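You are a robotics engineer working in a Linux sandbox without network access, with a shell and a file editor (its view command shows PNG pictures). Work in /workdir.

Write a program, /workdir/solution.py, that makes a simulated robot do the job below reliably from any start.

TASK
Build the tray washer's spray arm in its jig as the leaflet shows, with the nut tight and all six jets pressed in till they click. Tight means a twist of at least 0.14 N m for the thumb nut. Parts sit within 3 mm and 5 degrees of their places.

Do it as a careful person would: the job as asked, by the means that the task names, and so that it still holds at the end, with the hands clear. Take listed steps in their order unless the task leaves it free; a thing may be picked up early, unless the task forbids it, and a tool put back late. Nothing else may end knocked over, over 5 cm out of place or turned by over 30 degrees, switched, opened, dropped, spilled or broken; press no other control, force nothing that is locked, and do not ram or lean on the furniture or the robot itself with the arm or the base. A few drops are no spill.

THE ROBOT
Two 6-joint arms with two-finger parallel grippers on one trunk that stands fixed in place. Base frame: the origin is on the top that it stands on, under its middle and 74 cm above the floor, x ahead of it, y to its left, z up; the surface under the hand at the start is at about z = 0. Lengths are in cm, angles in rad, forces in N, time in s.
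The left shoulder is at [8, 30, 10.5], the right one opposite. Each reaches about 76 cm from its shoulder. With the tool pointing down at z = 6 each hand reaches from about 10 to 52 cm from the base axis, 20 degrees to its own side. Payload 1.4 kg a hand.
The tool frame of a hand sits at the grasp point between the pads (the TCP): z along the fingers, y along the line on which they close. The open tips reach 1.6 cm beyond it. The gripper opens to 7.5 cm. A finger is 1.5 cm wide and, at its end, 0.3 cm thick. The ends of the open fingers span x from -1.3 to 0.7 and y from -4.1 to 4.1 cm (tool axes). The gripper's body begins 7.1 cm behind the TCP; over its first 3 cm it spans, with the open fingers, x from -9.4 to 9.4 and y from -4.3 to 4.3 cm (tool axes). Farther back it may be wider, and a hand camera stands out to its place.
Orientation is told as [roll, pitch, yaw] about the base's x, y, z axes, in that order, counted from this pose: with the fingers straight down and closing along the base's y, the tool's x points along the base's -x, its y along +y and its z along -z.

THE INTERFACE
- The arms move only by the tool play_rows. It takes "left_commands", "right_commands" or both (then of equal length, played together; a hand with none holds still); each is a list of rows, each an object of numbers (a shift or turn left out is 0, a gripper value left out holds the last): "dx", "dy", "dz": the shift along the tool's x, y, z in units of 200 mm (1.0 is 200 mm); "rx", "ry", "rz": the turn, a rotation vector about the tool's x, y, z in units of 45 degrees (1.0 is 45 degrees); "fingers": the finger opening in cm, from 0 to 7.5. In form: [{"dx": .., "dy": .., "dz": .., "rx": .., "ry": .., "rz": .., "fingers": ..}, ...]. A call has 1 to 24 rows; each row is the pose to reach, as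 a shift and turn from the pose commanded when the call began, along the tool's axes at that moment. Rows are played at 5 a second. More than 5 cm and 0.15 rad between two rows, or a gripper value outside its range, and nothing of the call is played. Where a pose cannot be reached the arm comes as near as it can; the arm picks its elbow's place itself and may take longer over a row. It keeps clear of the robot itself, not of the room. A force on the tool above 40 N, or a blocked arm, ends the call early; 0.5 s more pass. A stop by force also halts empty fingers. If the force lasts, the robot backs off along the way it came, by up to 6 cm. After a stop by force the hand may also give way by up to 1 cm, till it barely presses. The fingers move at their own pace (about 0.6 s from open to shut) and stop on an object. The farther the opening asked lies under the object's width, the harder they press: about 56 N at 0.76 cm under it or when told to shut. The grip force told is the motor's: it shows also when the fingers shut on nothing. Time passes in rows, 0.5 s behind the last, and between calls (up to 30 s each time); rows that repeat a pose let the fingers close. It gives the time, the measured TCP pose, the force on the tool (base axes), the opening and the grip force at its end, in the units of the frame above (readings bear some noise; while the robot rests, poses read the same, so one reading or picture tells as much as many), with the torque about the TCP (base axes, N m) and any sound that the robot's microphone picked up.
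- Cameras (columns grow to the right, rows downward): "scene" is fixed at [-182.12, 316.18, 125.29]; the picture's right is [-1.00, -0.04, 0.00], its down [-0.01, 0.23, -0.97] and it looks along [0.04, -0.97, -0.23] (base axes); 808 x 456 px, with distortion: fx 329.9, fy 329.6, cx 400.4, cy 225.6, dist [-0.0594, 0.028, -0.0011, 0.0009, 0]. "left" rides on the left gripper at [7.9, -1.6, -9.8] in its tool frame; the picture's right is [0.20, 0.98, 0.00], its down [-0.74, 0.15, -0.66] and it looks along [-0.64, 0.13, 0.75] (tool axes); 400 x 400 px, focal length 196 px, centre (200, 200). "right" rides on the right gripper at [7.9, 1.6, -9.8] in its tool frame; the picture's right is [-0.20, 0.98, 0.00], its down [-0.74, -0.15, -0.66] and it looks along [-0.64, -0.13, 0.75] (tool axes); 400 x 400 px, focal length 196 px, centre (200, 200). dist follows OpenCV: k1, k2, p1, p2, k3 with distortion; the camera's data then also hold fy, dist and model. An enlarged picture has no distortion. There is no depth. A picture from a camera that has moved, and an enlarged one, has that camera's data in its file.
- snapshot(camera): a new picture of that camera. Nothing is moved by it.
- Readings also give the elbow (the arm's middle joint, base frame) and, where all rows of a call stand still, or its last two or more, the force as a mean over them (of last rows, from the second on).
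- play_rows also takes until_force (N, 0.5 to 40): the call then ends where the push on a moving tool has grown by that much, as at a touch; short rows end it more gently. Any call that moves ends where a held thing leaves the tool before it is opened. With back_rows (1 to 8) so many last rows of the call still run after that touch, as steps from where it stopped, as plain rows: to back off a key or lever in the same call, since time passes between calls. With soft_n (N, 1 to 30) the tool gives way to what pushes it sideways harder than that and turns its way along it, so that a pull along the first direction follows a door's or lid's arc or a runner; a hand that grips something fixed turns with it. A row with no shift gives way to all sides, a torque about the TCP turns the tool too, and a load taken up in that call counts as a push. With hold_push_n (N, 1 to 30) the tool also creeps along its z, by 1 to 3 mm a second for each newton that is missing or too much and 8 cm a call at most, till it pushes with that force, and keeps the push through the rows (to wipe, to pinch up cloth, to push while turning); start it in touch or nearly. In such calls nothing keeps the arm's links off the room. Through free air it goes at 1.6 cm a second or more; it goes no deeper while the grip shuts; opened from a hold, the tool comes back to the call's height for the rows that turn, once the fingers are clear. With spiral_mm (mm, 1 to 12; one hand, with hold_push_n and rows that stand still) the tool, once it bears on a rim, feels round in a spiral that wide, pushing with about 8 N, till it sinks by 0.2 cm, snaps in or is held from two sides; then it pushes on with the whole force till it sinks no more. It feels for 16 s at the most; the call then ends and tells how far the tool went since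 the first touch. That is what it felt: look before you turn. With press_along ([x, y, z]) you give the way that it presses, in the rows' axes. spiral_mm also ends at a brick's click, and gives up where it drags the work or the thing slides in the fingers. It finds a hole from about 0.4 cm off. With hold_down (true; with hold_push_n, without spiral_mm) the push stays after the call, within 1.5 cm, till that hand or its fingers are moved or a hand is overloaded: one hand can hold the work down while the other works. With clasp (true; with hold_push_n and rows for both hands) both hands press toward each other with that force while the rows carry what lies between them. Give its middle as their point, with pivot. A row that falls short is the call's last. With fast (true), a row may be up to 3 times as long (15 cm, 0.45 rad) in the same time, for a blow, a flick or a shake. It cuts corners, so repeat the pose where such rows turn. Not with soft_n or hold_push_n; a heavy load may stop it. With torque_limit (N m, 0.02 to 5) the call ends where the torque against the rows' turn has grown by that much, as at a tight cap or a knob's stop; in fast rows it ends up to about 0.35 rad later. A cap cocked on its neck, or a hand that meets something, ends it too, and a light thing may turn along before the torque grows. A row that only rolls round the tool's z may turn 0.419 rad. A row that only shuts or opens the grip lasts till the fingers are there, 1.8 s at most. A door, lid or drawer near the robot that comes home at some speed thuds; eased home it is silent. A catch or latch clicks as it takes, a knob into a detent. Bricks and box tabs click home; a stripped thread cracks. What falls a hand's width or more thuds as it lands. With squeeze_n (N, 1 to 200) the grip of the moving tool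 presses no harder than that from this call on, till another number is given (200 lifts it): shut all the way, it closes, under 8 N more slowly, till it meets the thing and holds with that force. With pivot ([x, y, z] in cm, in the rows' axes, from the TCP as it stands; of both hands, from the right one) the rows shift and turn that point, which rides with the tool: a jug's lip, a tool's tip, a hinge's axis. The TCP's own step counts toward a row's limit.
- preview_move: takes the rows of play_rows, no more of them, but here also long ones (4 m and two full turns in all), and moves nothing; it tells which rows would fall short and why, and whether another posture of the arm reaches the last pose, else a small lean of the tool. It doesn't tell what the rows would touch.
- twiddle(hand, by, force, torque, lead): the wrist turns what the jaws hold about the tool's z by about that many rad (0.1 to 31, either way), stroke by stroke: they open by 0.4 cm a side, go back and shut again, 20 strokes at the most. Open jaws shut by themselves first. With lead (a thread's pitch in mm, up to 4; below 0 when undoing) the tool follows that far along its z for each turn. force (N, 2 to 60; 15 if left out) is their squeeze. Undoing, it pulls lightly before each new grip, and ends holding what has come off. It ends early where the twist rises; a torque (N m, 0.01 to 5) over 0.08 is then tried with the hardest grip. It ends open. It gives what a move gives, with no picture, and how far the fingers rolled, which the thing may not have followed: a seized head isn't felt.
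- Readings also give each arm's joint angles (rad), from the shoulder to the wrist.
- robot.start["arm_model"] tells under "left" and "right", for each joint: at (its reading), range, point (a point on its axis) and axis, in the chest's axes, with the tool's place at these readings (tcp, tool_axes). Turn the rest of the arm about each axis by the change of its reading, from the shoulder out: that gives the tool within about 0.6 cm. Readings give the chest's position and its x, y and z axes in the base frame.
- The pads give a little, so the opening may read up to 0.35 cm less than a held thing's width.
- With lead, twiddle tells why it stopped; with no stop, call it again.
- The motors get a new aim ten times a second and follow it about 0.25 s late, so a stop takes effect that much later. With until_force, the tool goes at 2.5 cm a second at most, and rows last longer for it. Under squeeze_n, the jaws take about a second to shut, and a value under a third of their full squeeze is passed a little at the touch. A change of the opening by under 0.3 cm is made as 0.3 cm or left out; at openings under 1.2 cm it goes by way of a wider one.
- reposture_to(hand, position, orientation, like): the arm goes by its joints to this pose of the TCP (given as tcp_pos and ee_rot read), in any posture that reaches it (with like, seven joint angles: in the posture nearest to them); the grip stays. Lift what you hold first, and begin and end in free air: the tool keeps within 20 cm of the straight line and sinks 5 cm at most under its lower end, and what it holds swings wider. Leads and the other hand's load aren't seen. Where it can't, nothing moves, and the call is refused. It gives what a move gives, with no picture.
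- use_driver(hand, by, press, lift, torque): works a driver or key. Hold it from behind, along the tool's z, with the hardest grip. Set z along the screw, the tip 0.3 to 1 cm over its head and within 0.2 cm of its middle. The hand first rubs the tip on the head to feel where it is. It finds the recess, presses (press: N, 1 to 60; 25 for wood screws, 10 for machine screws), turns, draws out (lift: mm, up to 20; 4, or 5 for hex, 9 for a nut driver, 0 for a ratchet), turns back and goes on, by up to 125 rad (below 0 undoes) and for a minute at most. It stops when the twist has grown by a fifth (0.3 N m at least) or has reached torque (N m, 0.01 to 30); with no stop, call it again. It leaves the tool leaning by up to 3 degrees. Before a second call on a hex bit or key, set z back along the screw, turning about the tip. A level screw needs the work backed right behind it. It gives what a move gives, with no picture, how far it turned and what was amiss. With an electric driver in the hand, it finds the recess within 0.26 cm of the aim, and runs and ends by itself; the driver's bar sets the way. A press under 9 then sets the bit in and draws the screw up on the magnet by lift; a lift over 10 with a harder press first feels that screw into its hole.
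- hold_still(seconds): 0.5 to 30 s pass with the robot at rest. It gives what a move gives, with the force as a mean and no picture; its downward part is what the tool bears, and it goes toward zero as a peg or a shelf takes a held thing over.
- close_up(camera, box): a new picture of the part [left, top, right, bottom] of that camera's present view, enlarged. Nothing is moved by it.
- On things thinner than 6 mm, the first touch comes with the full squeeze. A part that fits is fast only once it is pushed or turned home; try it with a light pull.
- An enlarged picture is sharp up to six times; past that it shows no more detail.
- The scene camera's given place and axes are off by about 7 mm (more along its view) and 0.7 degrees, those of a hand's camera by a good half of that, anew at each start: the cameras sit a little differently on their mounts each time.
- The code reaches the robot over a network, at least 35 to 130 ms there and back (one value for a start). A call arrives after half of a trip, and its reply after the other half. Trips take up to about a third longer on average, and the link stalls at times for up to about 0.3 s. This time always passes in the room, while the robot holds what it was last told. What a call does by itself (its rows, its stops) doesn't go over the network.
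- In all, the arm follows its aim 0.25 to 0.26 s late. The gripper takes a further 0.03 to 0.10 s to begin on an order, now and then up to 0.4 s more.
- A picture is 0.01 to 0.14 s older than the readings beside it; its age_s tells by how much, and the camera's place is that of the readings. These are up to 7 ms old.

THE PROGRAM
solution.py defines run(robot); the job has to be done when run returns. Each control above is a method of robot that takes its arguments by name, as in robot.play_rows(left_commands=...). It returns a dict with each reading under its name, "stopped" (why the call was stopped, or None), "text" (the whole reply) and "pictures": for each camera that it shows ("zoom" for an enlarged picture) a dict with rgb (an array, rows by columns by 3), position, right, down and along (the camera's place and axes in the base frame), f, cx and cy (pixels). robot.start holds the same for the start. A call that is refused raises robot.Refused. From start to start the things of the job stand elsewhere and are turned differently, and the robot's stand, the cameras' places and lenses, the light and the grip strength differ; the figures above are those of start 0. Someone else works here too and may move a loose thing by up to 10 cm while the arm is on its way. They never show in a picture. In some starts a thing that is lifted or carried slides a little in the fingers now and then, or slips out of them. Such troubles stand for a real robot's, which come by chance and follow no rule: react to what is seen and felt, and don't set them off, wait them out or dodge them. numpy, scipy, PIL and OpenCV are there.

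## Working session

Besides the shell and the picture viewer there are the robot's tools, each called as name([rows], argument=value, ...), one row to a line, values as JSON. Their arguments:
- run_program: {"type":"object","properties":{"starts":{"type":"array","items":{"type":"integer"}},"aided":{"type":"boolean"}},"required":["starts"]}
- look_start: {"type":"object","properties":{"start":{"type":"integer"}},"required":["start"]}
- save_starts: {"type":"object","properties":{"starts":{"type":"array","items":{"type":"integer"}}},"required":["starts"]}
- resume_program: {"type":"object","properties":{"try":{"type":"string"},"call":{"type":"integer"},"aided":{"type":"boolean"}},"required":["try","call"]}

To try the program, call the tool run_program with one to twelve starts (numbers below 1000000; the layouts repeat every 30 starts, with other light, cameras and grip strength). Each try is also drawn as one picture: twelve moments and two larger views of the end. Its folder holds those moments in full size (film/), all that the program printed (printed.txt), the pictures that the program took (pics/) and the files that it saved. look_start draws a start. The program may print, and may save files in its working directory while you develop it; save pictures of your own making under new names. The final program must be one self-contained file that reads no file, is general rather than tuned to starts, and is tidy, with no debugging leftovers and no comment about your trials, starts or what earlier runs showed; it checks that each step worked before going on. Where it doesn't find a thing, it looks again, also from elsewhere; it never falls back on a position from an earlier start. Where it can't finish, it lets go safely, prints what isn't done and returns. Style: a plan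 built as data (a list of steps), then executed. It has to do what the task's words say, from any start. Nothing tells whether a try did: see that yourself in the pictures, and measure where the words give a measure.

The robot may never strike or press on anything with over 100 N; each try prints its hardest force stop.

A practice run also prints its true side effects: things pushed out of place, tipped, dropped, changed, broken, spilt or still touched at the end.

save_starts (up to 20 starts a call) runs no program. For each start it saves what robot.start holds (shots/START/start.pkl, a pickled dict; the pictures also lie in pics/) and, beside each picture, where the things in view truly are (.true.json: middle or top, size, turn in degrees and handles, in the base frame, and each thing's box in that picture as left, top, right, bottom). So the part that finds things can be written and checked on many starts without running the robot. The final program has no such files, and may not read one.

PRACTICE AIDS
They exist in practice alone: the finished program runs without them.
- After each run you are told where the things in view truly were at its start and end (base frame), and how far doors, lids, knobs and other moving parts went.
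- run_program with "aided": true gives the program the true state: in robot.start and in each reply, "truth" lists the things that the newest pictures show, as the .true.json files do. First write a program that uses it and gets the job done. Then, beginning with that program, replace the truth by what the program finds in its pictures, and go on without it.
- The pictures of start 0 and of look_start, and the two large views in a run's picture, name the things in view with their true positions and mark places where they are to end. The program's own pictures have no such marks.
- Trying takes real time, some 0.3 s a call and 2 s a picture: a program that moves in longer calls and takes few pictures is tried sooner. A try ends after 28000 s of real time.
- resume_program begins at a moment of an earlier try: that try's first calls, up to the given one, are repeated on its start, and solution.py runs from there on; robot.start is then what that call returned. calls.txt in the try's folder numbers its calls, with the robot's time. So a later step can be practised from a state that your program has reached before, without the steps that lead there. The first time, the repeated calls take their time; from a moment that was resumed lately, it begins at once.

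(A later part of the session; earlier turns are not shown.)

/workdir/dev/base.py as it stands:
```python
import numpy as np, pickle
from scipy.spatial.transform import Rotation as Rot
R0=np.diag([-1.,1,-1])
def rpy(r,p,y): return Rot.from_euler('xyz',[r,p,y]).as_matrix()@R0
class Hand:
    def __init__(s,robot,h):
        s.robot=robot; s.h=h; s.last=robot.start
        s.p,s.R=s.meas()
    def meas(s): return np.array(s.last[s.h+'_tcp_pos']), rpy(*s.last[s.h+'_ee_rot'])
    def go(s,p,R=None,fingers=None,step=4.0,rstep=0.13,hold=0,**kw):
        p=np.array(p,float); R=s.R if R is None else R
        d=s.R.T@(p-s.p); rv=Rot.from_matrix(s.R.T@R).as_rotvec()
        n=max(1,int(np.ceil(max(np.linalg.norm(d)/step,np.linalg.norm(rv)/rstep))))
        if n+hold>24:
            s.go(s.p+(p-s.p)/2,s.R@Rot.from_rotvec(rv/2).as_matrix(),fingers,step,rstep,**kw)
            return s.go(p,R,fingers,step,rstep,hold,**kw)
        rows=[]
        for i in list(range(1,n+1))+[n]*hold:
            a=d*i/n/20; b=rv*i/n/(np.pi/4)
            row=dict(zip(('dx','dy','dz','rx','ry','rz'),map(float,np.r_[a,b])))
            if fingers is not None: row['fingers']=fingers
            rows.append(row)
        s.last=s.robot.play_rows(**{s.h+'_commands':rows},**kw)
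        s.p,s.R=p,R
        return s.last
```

```bash
cd /workdir; ls runs/004_start0 runs/004_start0/pics runs/004_start0/film; cat runs/004_start0/calls.txt | cut -c1-200; head -c 2500 runs/004_start0/printed.txt
cat > dev/mont.py <<'EOF'
import sys
from PIL import Image, ImageDraw
def mont(files,out,cols=3,size=None):
    ims=[Image.open(f).convert('RGB') for f in files]
    if size: ims=[i.resize((size,int(size*i.height/i.width)),Image.LANCZOS) for i in ims]
    w=max(i.width for i in ims); h=max(i.height for i in ims)
    cols=min(cols,len(ims))
    M=Image.new('RGB',(w*cols,h*((len(ims)+cols-1)//cols)))
    for k,(i,f) in enumerate(zip(ims,files)):
        ImageDraw.Draw(i).text((2,2),f.split('/')[-1][:-4],fill=(255,0,255))
        M.paste(i,(w*(k%cols),h*(k//cols)))
    M.save(out)
if __name__=='__main__':
    mont(sys.argv[3:],'/tmp/m.png',int(sys.argv[1]),int(sys.argv[2]) or None)
EOF
python3 dev/mont.py 3 0 $(ls runs/004_start0/pics/*zoom.png)
```

```text
runs/004_start0:
calls.txt
film
film.png
pics
printed.txt
solution.py

runs/004_start0/film:
00_0s.png
01_0s.png
02_0s.png
03_6s.png
04_6s.png
05_6s.png
06_6s.png
07_6s.png
08_6s.png
09_8s.png
10_8s.png
11_8s.png

runs/004_start0/pics:
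000_left.json
000_left.png
000_right.json
000_right.png
000_scene.json
000_scene.png
002_right.json
002_right.png
003_zoom.json
003_zoom.png
004_zoom.json
004_zoom.png
005_zoom.json
005_zoom.png
006_zoom.json
006_zoom.png
007_zoom.json
007_zoom.png
009_zoom.json
009_zoom.png
011_zoom.json
011_zoom.png
014_zoom.json
014_zoom.png
016_zoom.json
016_zoom.png
1 1.9 s play_rows
2 2.0 s snapshot
3 2.0 s close_up
4 2.1 s close_up
5 2.1 s close_up
6 2.2 s close_up
7 2.2 s close_up
8 3.6 s play_rows
9 3.6 s close_up
10 4.8 s play_rows
11 4.8 s close_up
12 6.4 s play_rows
13 6.4 s close_up
14 7.8 s play_rows
15 7.8 s close_up
clock: 1.9
left_tcp_pos: [39.76, 29.68, 12.35]
left_ee_rot: [-0.005, 0.012, 0.0]
left_force: [0.3, -0.7, 0.2]
left_ft_torque: [-0.02, 0.01, 0.04]
left_finger_gap: 7.5
left_finger_force: 0.0
left_joint angles: [0.007, 0.442, 0.0, 1.292, 1.421, 1.566, 0.007]
left_elbow: [19.28, 29.93, 34.4]
right_tcp_pos: [32.03, -8.07, 27.03]
right_ee_rot: [0.01, -0.599, 0.3]
right_force: [-1.2, -2.4, -3.5]
right_ft_torque: [0.04, -0.02, 0.08]
right_finger_gap: 7.5
right_finger_force: 0.1
right_joint angles: [0.771, 0.04, 0.0, 1.244, 1.306, 1.82, 0.398]
right_elbow: [8.21, -27.91, 36.91]
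right joints allow a turn about the tool's z of: [1.571, -2.618]
chest position: [0.01, 0.03, 10.5]
chest axes: [[1.0, 0.0, 0.0], [0.0, 1.0, 0.0], [0.0, 0.0, 1.0]]
dict_keys(['stopped', 'text', 'clock', 'left_tcp_pos', 'left_ee_rot', 'left_force', 'left_ft_torque', 'left_finger_gap', 'left_finger_force', 'left_joint angles', 'left_elbow', 'right_tcp_pos', 'right_ee_rot', 'right_force', 'right_ft_torque', 'right_finger_gap', 'right_finger_force', 'right_joint angles', 'right_elbow', "right joints allow a turn about the tool's z of", 'chest position', 'chest axes', 'truth', 'pictures']) dict_keys([])
taken
1.00 times; it has an f, cx and cy of its own {'position': array([ 19.99, -10.27,  30.67]), 'right': array([-0.1358,  0.9829,  0.1242]), 'down': array([ 0.2784, -0.0824,  0.957 ]), 'along': array([ 0.9508,  0.1645, -0.2625]), 'f': 196.3, 'cx': 200.0, 'cy': 200.0, 'age_s': 0.128, 'rgb': (400, 400, 3)}
2.00 times; it has an f, cx and cy of its own {'position': array([ 19.98, -10.26,  30.67]), 'right': array([-0.1362,  0.9829,  0.1242]), 'down': array([ 0.2785, -0.0823,  0.957 ]), 'along': array([ 0.9507,  0.1649, -0.2624]), 'f': 392.5, 'cx': 200.0, 'cy': 200.0, 'age_s': 0.111, 'rgb': (400, 400, 3)}
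4.00 times; it has an f, cx and cy of its own {'position': array([ 19.98, -10.26,  30.67]), 'right': array([-0.1365,  0.9828,  0.1243]), 'down': array([ 0.2785, -0.0823,  0.957 ]), 'along': array([ 0.9507,  0.1652, -0.2624]), 'f': 785.1, 'cx': 200.0, 'cy': 200.0, 'age_s': 0.128, 'rgb': (400, 400, 3)}
8.00 times; it has an f, cx and cy of its own {'position': array([ 19.97, -10.26,  30.67]), 'right': array([-0.1367,  0.9828,  0.1243]), 'down': array([ 0.2785, -0.0823,  0.957 ]), 'along': array([ 0.9506,  0.1654, -0.2624]), 'f': 1570.1, 'cx': 400.0, 'cy': 400.0, 'age_s': 0.121, 'rgb': (400, 400, 3)}
1.00 times; it has an f, cx and cy of its own {'position': array([ 19.98, -10.25,  30.68]), 'right': a
```

View /tmp/m.png

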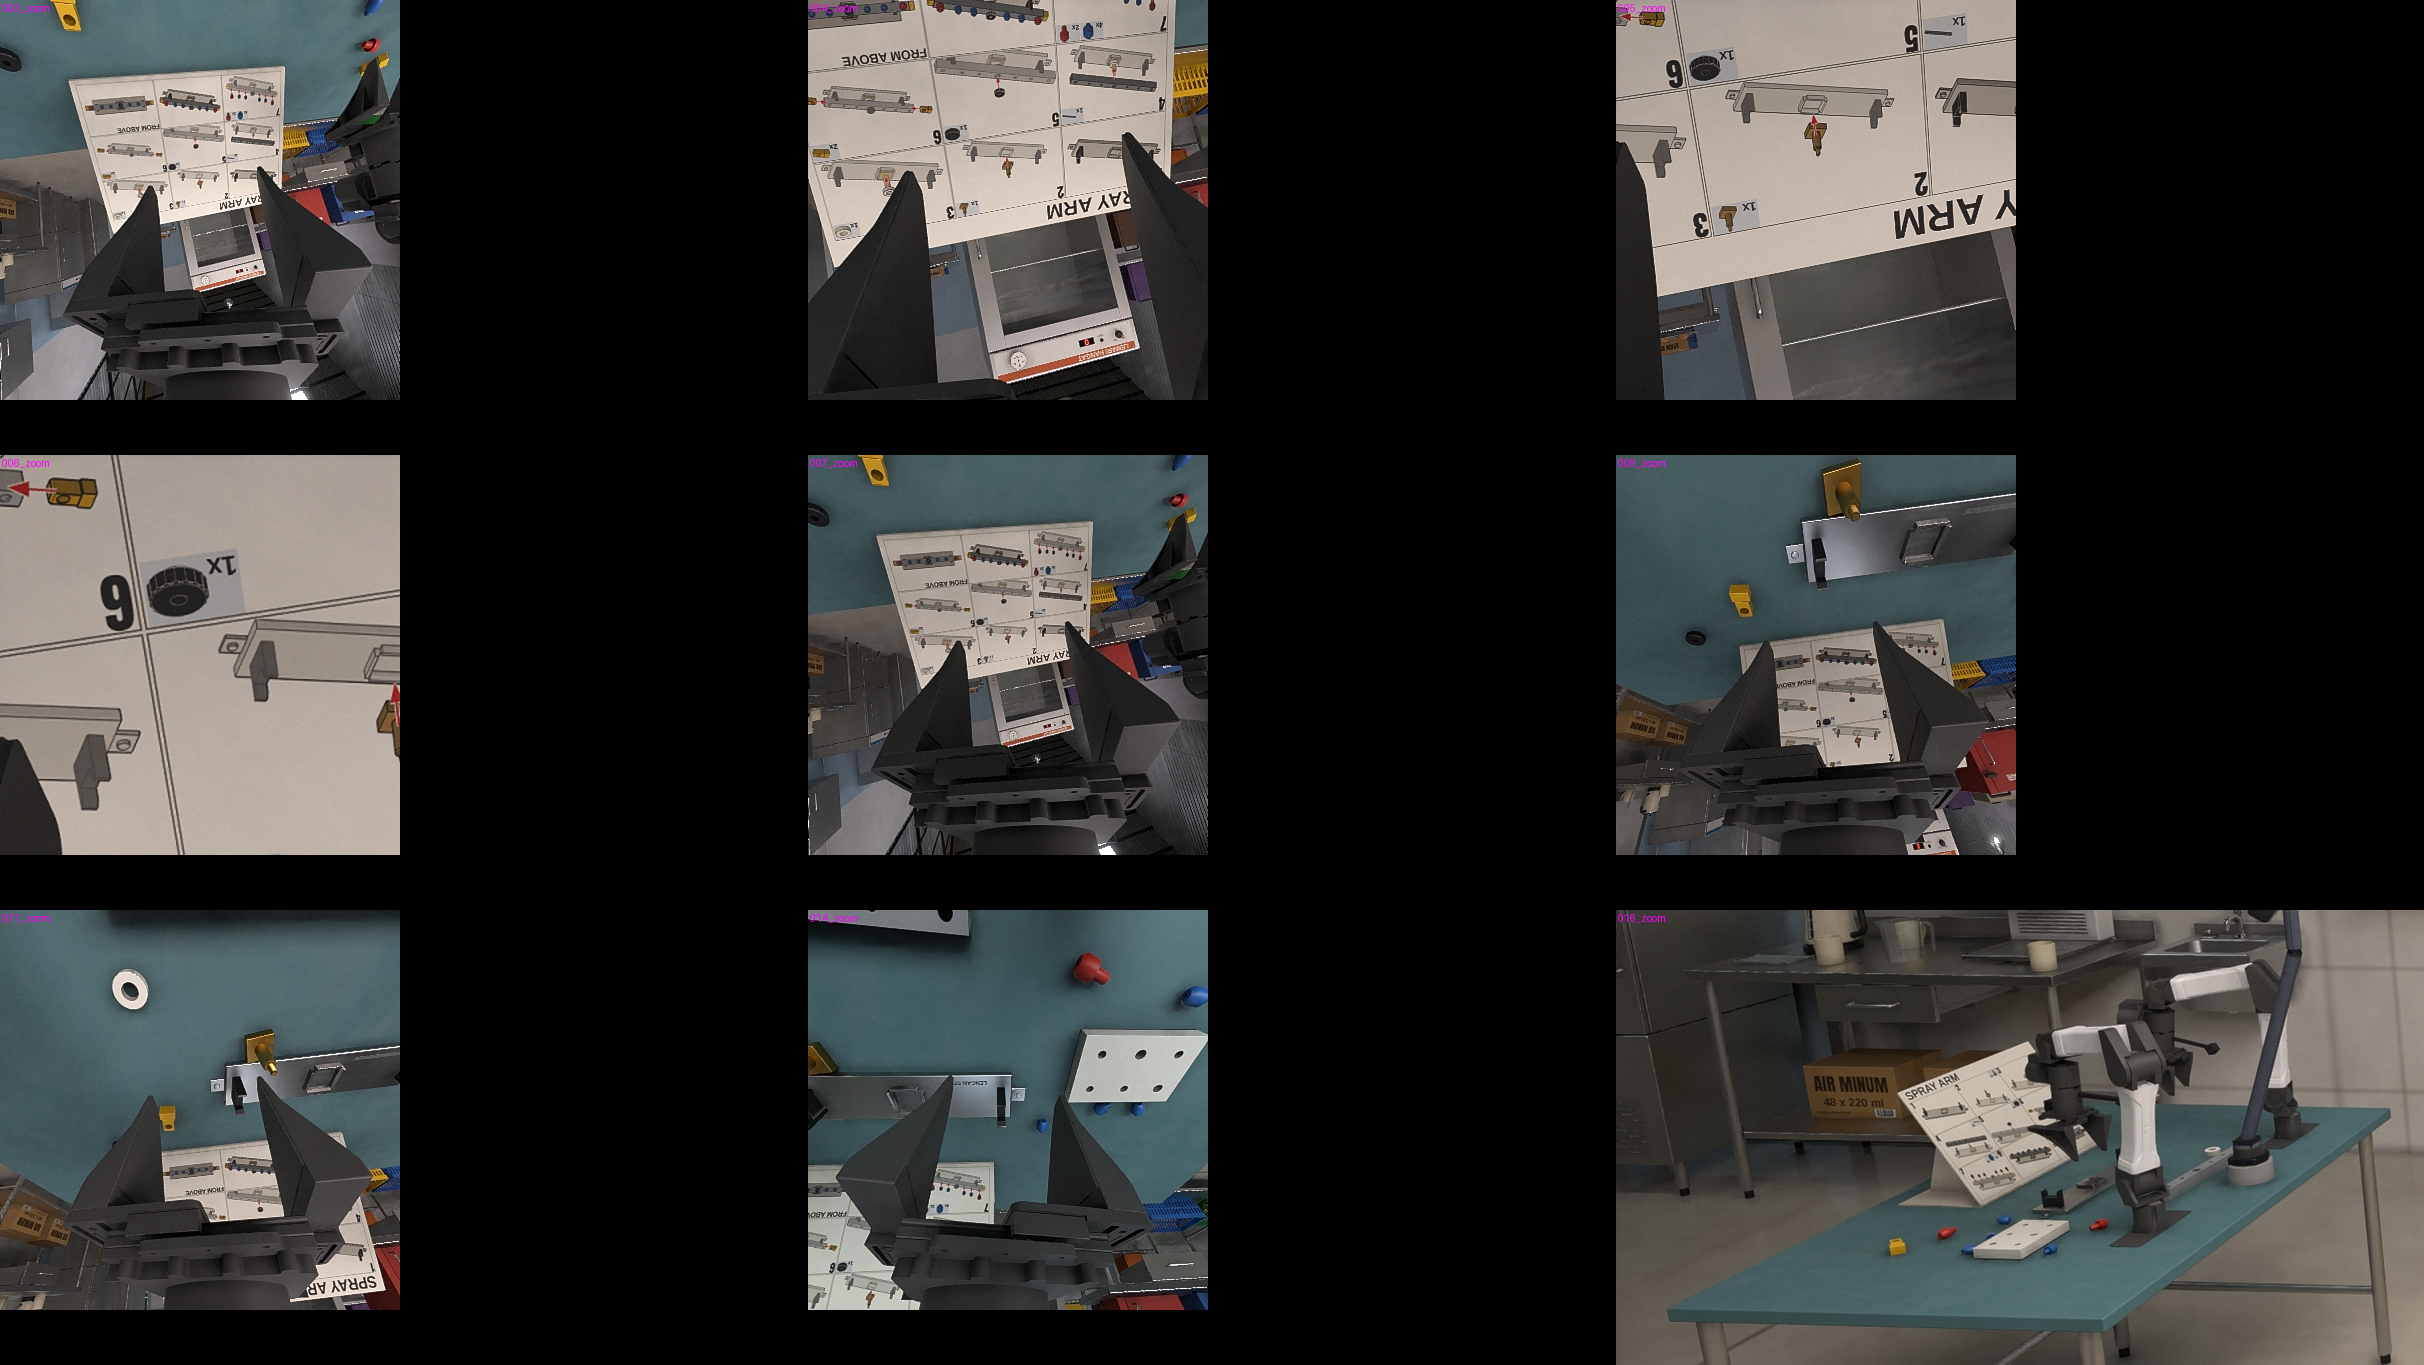

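View /workdir/runs/004_start0/film.png

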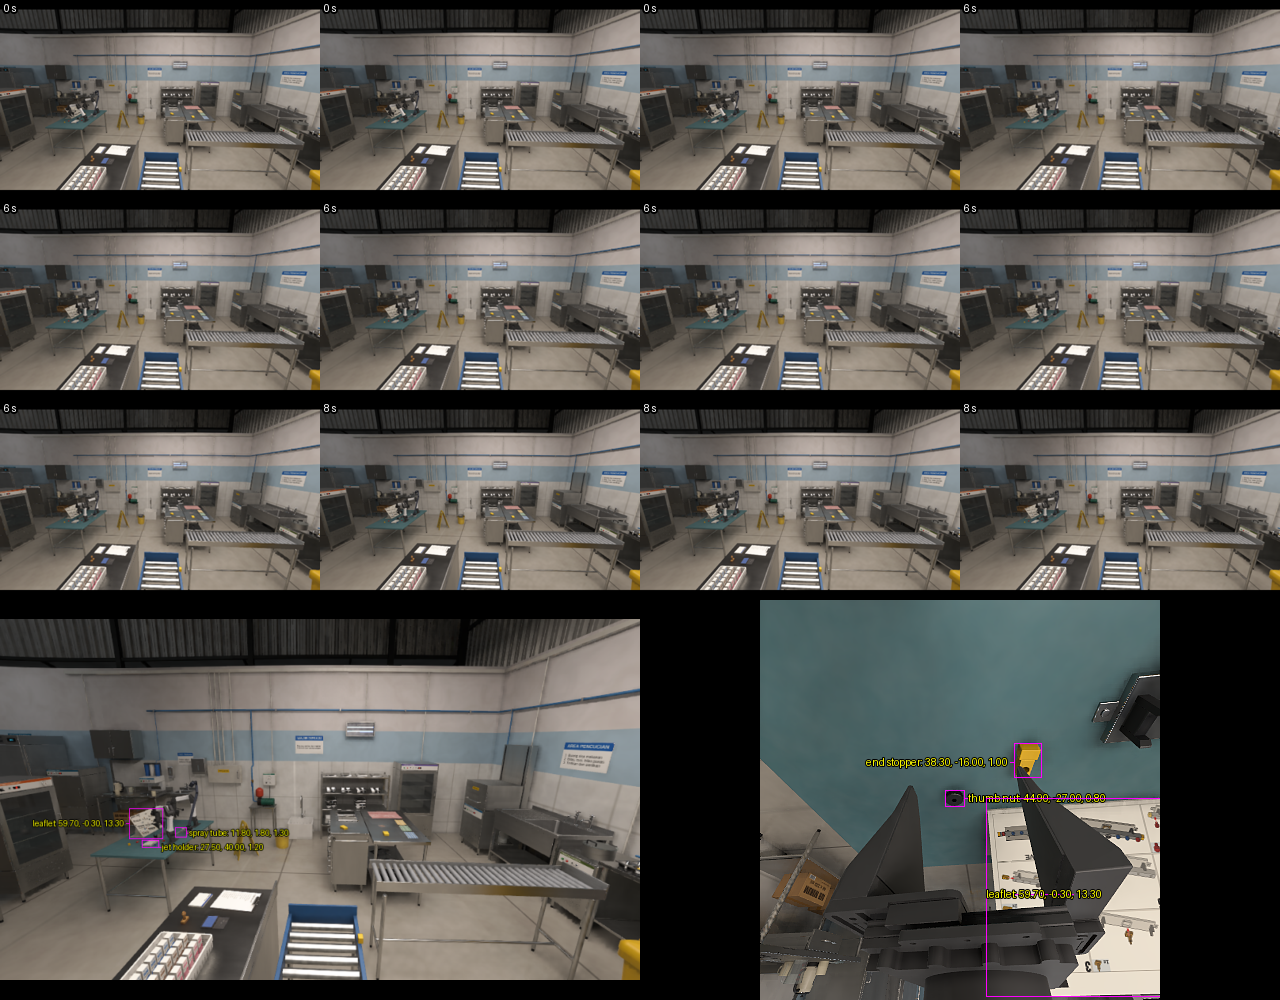

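```bash
cd /workdir; cat dev/base.py > solution.py; cat >> solution.py <<'EOF'
def run(robot):
    L=Hand(robot,'left'); R=Hand(robot,'right')
    r=R.go([40,-4,30],rpy(0,-0.85,0.2),hold=3)
    print(r['right_tcp_pos'],r['right_ee_rot'])
    r=R.go([42,-4,33],rpy(0,-0.9,0.2),hold=3)
    print(r['right_tcp_pos'],r['right_ee_rot'])
    r=robot.snapshot(camera='right')
    for y in (0,66,132):
      for x in (66,132,198,264):
        r=robot.close_up(camera='right',box=[x,y,x+70,y+70])
    r=R.go([42,-4,26],rpy(0,-0.55,0.2),hold=3)
    print(r['right_tcp_pos'],r['right_ee_rot'])
    r=robot.snapshot(camera='right')
    for y in (40,106,172):
      for x in (40,106,172,238):
        r=robot.close_up(camera='right',box=[x,y,x+70,y+70])
EOF
```

```text
(no output)
```

run_program(starts=[0])

```text
start 0: the program ran to its end; ended at 7 s after 29 calls; force stops 0; side effects: none; picture: runs/005_start0/film.png
truly, at the start (base frame, cm): spray tube middle [11.8, 1.8, 1.3], turned 87.0 degrees; end stopper middle [51.2, 44.3, 1.0], turned 132.0 degrees; end stopper middle [38.3, -16.0, 1.0], turned 174.0 degrees; thumb nut middle [44.9, -27.0, 0.8], turned 40.0 degrees; blue jet middle [38.9, 29.6, 1.0], turned -179.0 degrees; blue jet middle [35.2, 45.2, 1.0], turned -163.0 degrees; blue jet middle [34.9, 39.1, 1.0], turned -56.0 degrees; red jet middle [45.9, 37.0, 1.1], turned -100.0 degrees; jet holder middle [27.5, 40.0, 1.2], turned -90.0 degrees; leaflet middle [59.7, -0.3, 13.3], turned -91.0 degrees
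truly, at the end (base frame, cm): spray tube middle [11.8, 1.8, 1.3], turned 87.0 degrees; end stopper middle [51.2, 44.3, 1.0], turned 132.0 degrees; blue jet middle [38.9, 29.6, 1.0], turned -179.0 degrees; blue jet middle [35.2, 45.2, 1.0], turned -163.0 degrees; blue jet middle [34.9, 39.1, 1.0], turned -56.0 degrees; red jet middle [45.9, 37.0, 1.1], turned -100.0 degrees; jet holder middle [27.5, 40.0, 1.2], turned -90.0 degrees; leaflet middle [59.7, -0.3, 13.3], turned -91.0 degrees
[39.8, -4.09, 29.84] [-0.007, -0.838, 0.215]
[41.84, -3.93, 33.01] [0.0, -0.899, 0.204]
[41.99, -4.16, 26.43] [-0.005, -0.583, 0.199]
```

```bash
cd /workdir; cat > dev/rect.py <<'EOF'
import numpy as np, json, cv2, glob, sys
def load(f):
    c=json.load(open(f[:-4]+'.json')); c={k:np.array(v) for k,v in c.items()}
    c['rgb']=cv2.imread(f)[:,:,::-1]; return c
def proj(c,P):
    d=P-c['position']; z=d@c['along']
    return np.stack([c['cx']+c['f']*(d@c['right'])/z,c['cy']+c['f']*(d@c['down'])/z],-1),z
EOF
python3 - <<'EOF'
import sys; sys.path.insert(0,'/workdir/dev')
from rect import *
fs=sorted(glob.glob('/workdir/runs/005_start0/pics/*zoom.png'))
for k,grp in enumerate((fs[:12],fs[12:])):
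    M=np.zeros((2400,2400,3),np.uint8)
    for f in grp:
        c=load(f); s=c['f']/196.3
        A=np.array([[6/s,0,1200-c['cx']*6/s],[0,6/s,1200-c['cy']*6/s]])
        w=cv2.warpAffine(c['rgb'],A,(2400,2400),flags=cv2.INTER_CUBIC); m=cv2.warpAffine(np.ones((400,400),np.uint8),A,(2400,2400))>0
        m=cv2.erode(m.astype(np.uint8),np.ones((5,5)))>0
        M[m]=w[m]
    ys,xs=np.nonzero(M.sum(2)); M=M[ys.min():ys.max(),xs.min():xs.max()]
    cv2.imwrite(f'/tmp/leaf{k}.png',M[::-1,::-1,::-1])
EOF
```

```text
(no output)
```

View /tmp/leaf0.png

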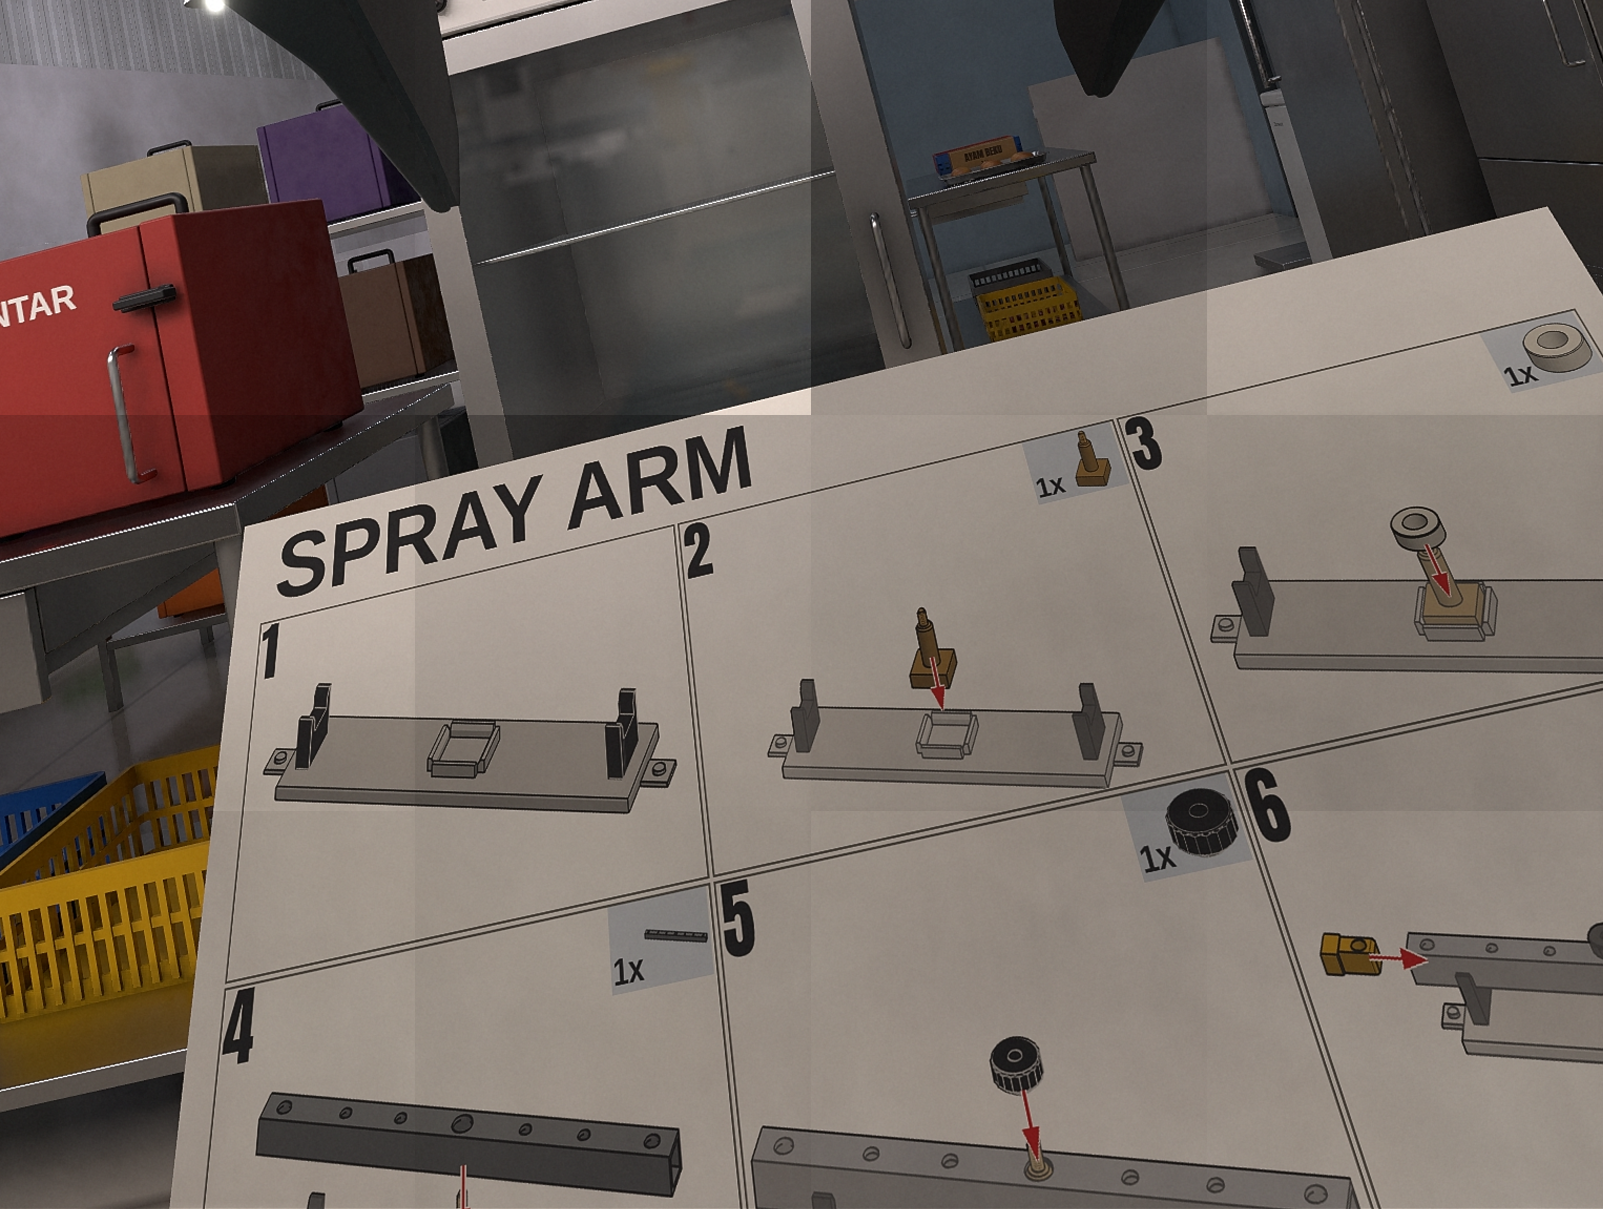

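View /tmp/leaf1.png

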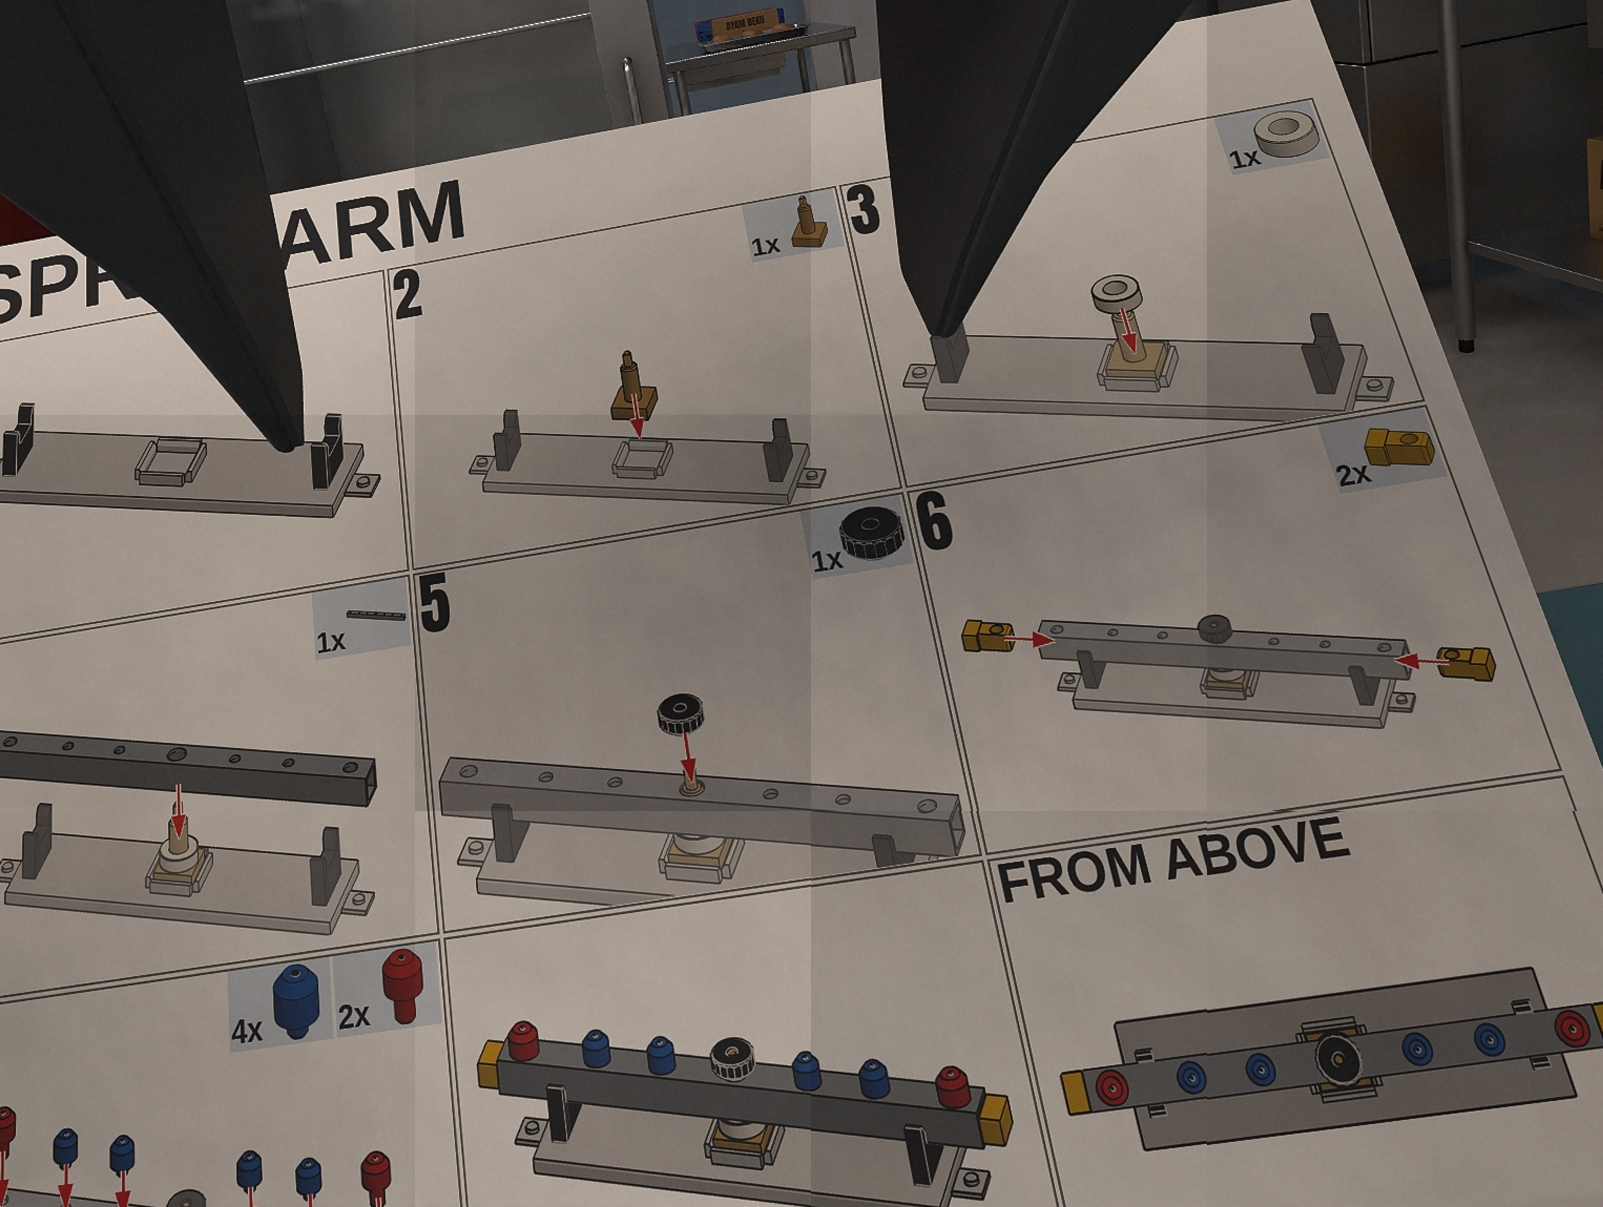

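```bash
cd /workdir; python3 - <<'EOF'
import json,collections
S=collections.defaultdict(set)
for n in range(15):
    for x in json.load(open(f'/workdir/shots/{n}/pics/000_left.true.json'))['things']:
        S[x['name']].add(tuple(x['size']))
    c=json.load(open(f'/workdir/shots/{n}/pics/000_scene.json')); l=json.load(open(f'/workdir/shots/{n}/pics/000_left.json'))
    print(n,c['position'],c['f'],l['position'],l['f'],l['cx'],l['cy'])
print(dict(S))
EOF
python3 dev/mont.py 8 200 $(for n in 2 3 4 5 6 7 8 9 10 11 12 13; do echo shots/$n/pics/000_left.png shots/$n/pics/000_right.png; done)
```

```text
0 [-182.12, 316.18, 125.29] 329.9 [32.01, 28.09, 22.25] 196.3 200.0 200.0
1 [-154.98, 280.12, 142.93] 329.7 [31.94, 28.06, 21.56] 196.3 200.0 200.0
2 [-251.96, 457.09, 133.64] 522.1 [31.92, 28.07, 21.65] 196.3 200.0 200.0
3 [-138.14, 515.23, 129.32] 332.3 [32.08, 28.05, 21.68] 196.3 200.0 200.0
4 [-9.2, -2.77, 62.42] 363.2 [32.12, 28.06, 20.94] 196.3 200.0 200.0
5 [-198.83, 295.69, 146.03] 340.5 [31.9, 28.08, 21.73] 196.3 200.0 200.0
6 [-368.26, 228.57, 151.47] 288.9 [31.96, 28.07, 22.44] 196.3 200.0 200.0
7 [-8.81, -0.37, 62.27] 399.8 [31.94, 28.1, 22.03] 196.3 200.0 200.0
8 [-193.12, 460.94, 150.32] 531.0 [32.02, 28.05, 20.84] 196.3 200.0 200.0
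9 [-9.34, 0.94, 61.83] 301.4 [31.86, 28.07, 21.6] 196.3 200.0 200.0
10 [-7.98, -1.54, 63.41] 330.8 [31.99, 28.04, 21.63] 196.3 200.0 200.0
11 [-8.71, 1.34, 62.5] 371.3 [31.97, 28.01, 22.45] 196.3 200.0 200.0
12 [-344.62, 256.22, 123.26] 311.4 [31.78, 28.1, 21.6] 196.3 200.0 200.0
13 [-222.81, 260.48, 130.45] 281.8 [32.11, 28.09, 21.53] 196.3 200.0 200.0
14 [-292.42, 332.7, 120.95] 400.8 [31.77, 28.07, 21.72] 196.3 200.0 200.0
{'spray tube': {(36.0, 2.6, 2.6)}, 'end stopper': {(4.8, 2.6, 1.9)}, 'thumb nut': {(3.0, 3.0, 1.6)}, 'blue jet': {(1.9, 1.9, 2.7)}, 'red jet': {(2.2, 2.2, 3.6)}, 'jet holder': {(15.2, 10.0, 2.4)}, 'leaflet': {(42.0, 19.3, 26.5)}, 'brass axle': {(3.6, 3.6, 6.8)}, 'bearing ring': {(3.4, 3.2, 1.2)}}
```

View /tmp/m.png

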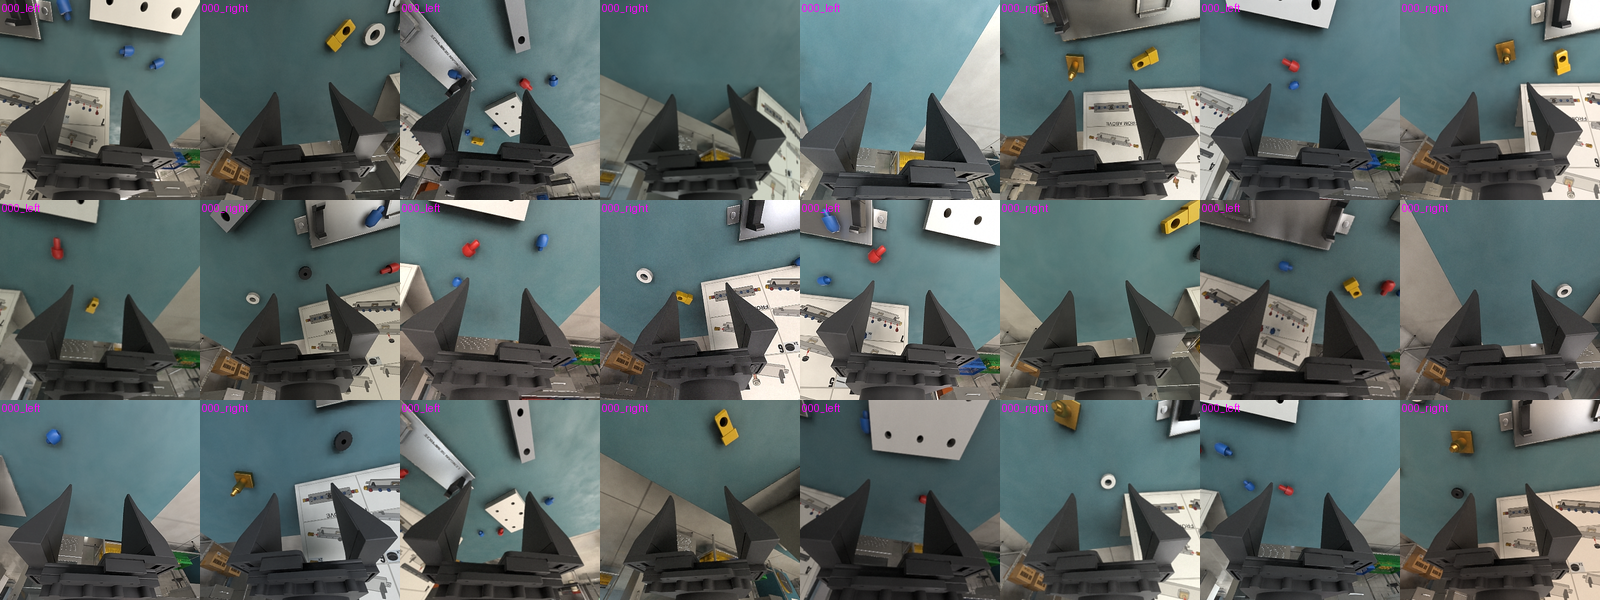

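```bash
cd /workdir; cat > dev/logger.py <<'EOF'
class Logged:
    """dev only: records every reply"""
    def __init__(s,robot):
        s._r=robot; s.start=robot.start; s.Refused=robot.Refused; s.log=[('start',{},s._strip(robot.start))]
    def _strip(s,r):
        return r
    def __getattr__(s,n):
        def f(**kw):
            r=getattr(s._r,n)(**kw); s.log.append((n,kw,s._strip(r))); return r
        return f
    def save(s):
        pickle.dump(s.log,open('log.pkl','wb'))
EOF
cat dev/base.py dev/logger.py > solution.py; cat >> solution.py <<'EOF'
def polar(h,r,az,z,pitch=0,spin=0,roll=0):
    by=30 if h=='left' else -30
    R=Rot.from_euler('z',az).as_matrix()@Rot.from_euler('y',pitch).as_matrix()@Rot.from_euler('x',roll).as_matrix()@Rot.from_euler('z',spin).as_matrix()@R0
    return np.array([6+r*np.cos(az),by+r*np.sin(az),z]),R
def run(robot):
    robot=Logged(robot)
    L=Hand(robot,'left'); R=Hand(robot,'right')
    try:
      for H,sg in ((L,-1),(R,1)):
        for (r,az,z,p,sp,ro) in [(20,0,15,0,0,0),(20,-0.5,15,0,0,0),(20,0.5,15,0,0,0),(20,1.0,15,0,0,0),(22,1.3,15,0,0,0),(22,1.0,21,-0.35,0,0),(22,0.5,21,-0.35,0,0),(22,0,21,-0.35,0,0),
              (30,0.3,14,0,0,0),(30,0.3,14,0,0.7,0),(30,0.3,14,0,1.4,0),(30,0.3,14,0,-0.7,0),(30,0.3,14,0,-1.4,0),(30,0.6,15,-0.2,0,0.4),(30,0.6,15,-0.2,0,-0.4),(30,0.8,13,0,0,0),(36,0.8,13,0,0,0),(42,0.8,13,-0.1,0,0),(42,0.8,13,-0.1,0.8,0),(42,0.8,13,-0.1,-0.8,0),(42,0.8,13,-0.1,-1.6,0),(42,0.8,13,-0.1,1.6,0),(42,0.8,13,-0.1,0,0),(36,0.8,13,0,0,0),(30,0.8,13,0,0,0),(20,0,15,0,0,0)]:
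            H.go(*polar(H.h,r,sg*az,z,p,sg*sp,sg*ro),hold=3)
            robot.snapshot(camera=H.h)
    finally:
        robot.save()
EOF
```

```text
(no output)
```

run_program(starts=[0,5], aided=true)

```text
start 0: the program ran to its end; ended at 107 s after 106 calls; force stops 0; side effects: none; picture: runs/006_start0/film.png
truly, at the start (base frame, cm): spray tube middle [11.8, 1.8, 1.3], turned 87.0 degrees; end stopper middle [51.2, 44.3, 1.0], turned 132.0 degrees; end stopper middle [38.3, -16.0, 1.0], turned 174.0 degrees; thumb nut middle [44.9, -27.0, 0.8], turned 40.0 degrees; blue jet middle [38.9, 29.6, 1.0], turned -179.0 degrees; blue jet middle [35.2, 45.2, 1.0], turned -163.0 degrees; blue jet middle [34.9, 39.1, 1.0], turned -56.0 degrees; red jet middle [45.9, 37.0, 1.1], turned -100.0 degrees; jet holder middle [27.5, 40.0, 1.2], turned -90.0 degrees; leaflet middle [59.7, -0.3, 13.3], turned -91.0 degrees
truly, at the end (base frame, cm): brass axle middle [26.3, -1.5, 3.4], turned 7.0 degrees; bearing ring middle [18.1, -15.9, 0.6], turned -141.0 degrees; spray tube middle [11.8, 1.8, 1.3], turned 87.0 degrees; end stopper middle [51.2, 44.3, 1.0], turned 132.0 degrees; end stopper middle [38.3, -16.0, 1.0], turned 174.0 degrees; thumb nut middle [44.9, -27.0, 0.8], turned 40.0 degrees; blue jet middle [38.9, 29.6, 1.0], turned -179.0 degrees; red jet middle [45.9, 37.0, 1.1], turned -100.0 degrees; leaflet middle [59.7, -0.3, 13.3], turned -91.0 degrees; jet holder middle [27.5, 40.0, 1.2], turned -90.0 degrees

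start 5: the program ran to its end; ended at 114 s after 106 calls; force stops 0; side effects: none; picture: runs/006_start5/film.png
truly, at the start (base frame, cm): brass axle middle [37.3, -28.2, 3.4], turned 92.0 degrees; spray tube middle [20.9, -7.3, 1.3], turned -93.0 degrees; end stopper middle [41.4, -17.0, 1.0], turned 18.0 degrees; blue jet middle [45.0, 28.5, 1.0], turned 132.0 degrees; red jet middle [39.8, 27.3, 1.1], turned -110.0 degrees; jet holder middle [27.5, 25.0, 1.2], turned -90.0 degrees; leaflet middle [58.7, -6.5, 13.3], turned -99.0 degrees
truly, at the end (base frame, cm): brass axle middle [40.7, -22.4, 3.4], turned 90.0 degrees; bearing ring middle [12.8, -23.3, 0.6], turned 61.0 degrees; spray tube middle [20.9, -7.3, 1.3], turned -93.0 degrees; end stopper middle [41.4, -17.0, 1.0], turned 18.0 degrees; thumb nut middle [39.3, -2.2, 0.8], turned -153.0 degrees; blue jet middle [16.0, 7.4, 1.0], turned -85.0 degrees; blue jet middle [45.0, 28.5, 1.0], turned 132.0 degrees; red jet middle [38.0, 5.8, 1.4], turned -32.0 degrees; red jet middle [39.8, 27.3, 1.1], turned -110.0 degrees; leaflet middle [58.7, -6.5, 13.3], turned -99.0 degrees; jet holder middle [27.5, 25.0, 1.2], turned -90.0 degrees
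```

```bash
cd /workdir; ls runs/006_start0 | head; ls runs/006_start0/pics | grep png | tr '\n' ' '; f=($(ls runs/006_start0/pics/*_left.png)); g=($(ls runs/006_start0/pics/*_right.png)); python3 dev/mont.py 4 0 ${f[1]} ${f[3]} ${f[4]} ${f[5]} ${f[6]} ${f[16]} ${f[18]} ${f[19]} ${g[4]} ${g[5]} ${g[6]} ${g[17]}
```

```text
calls.txt
film
film.png
log.pkl
pics
printed.txt
solution.py
000_left.png 000_right.png 000_scene.png 002_left.png 004_left.png 007_left.png 009_left.png 011_left.png 014_left.png 016_left.png 018_left.png 021_left.png 023_left.png 025_left.png 028_left.png 030_left.png 033_left.png 035_left.png 037_left.png 040_left.png 042_left.png 044_left.png 047_left.png 049_left.png 053_left.png 055_left.png 057_left.png 059_left.png 061_left.png 064_right.png 066_right.png 068_right.png 071_right.png 073_right.png 075_right.png 078_right.png 080_right.png 082_right.png 085_right.png 087_right.png 090_right.png 092_right.png 095_right.png 097_right.png 099_right.png 101_right.png 103_right.png 106_right.png 108_right.png 111_right.png 114_right.png 116_right.png 118_right.png 120_right.png 122_right.png 
```

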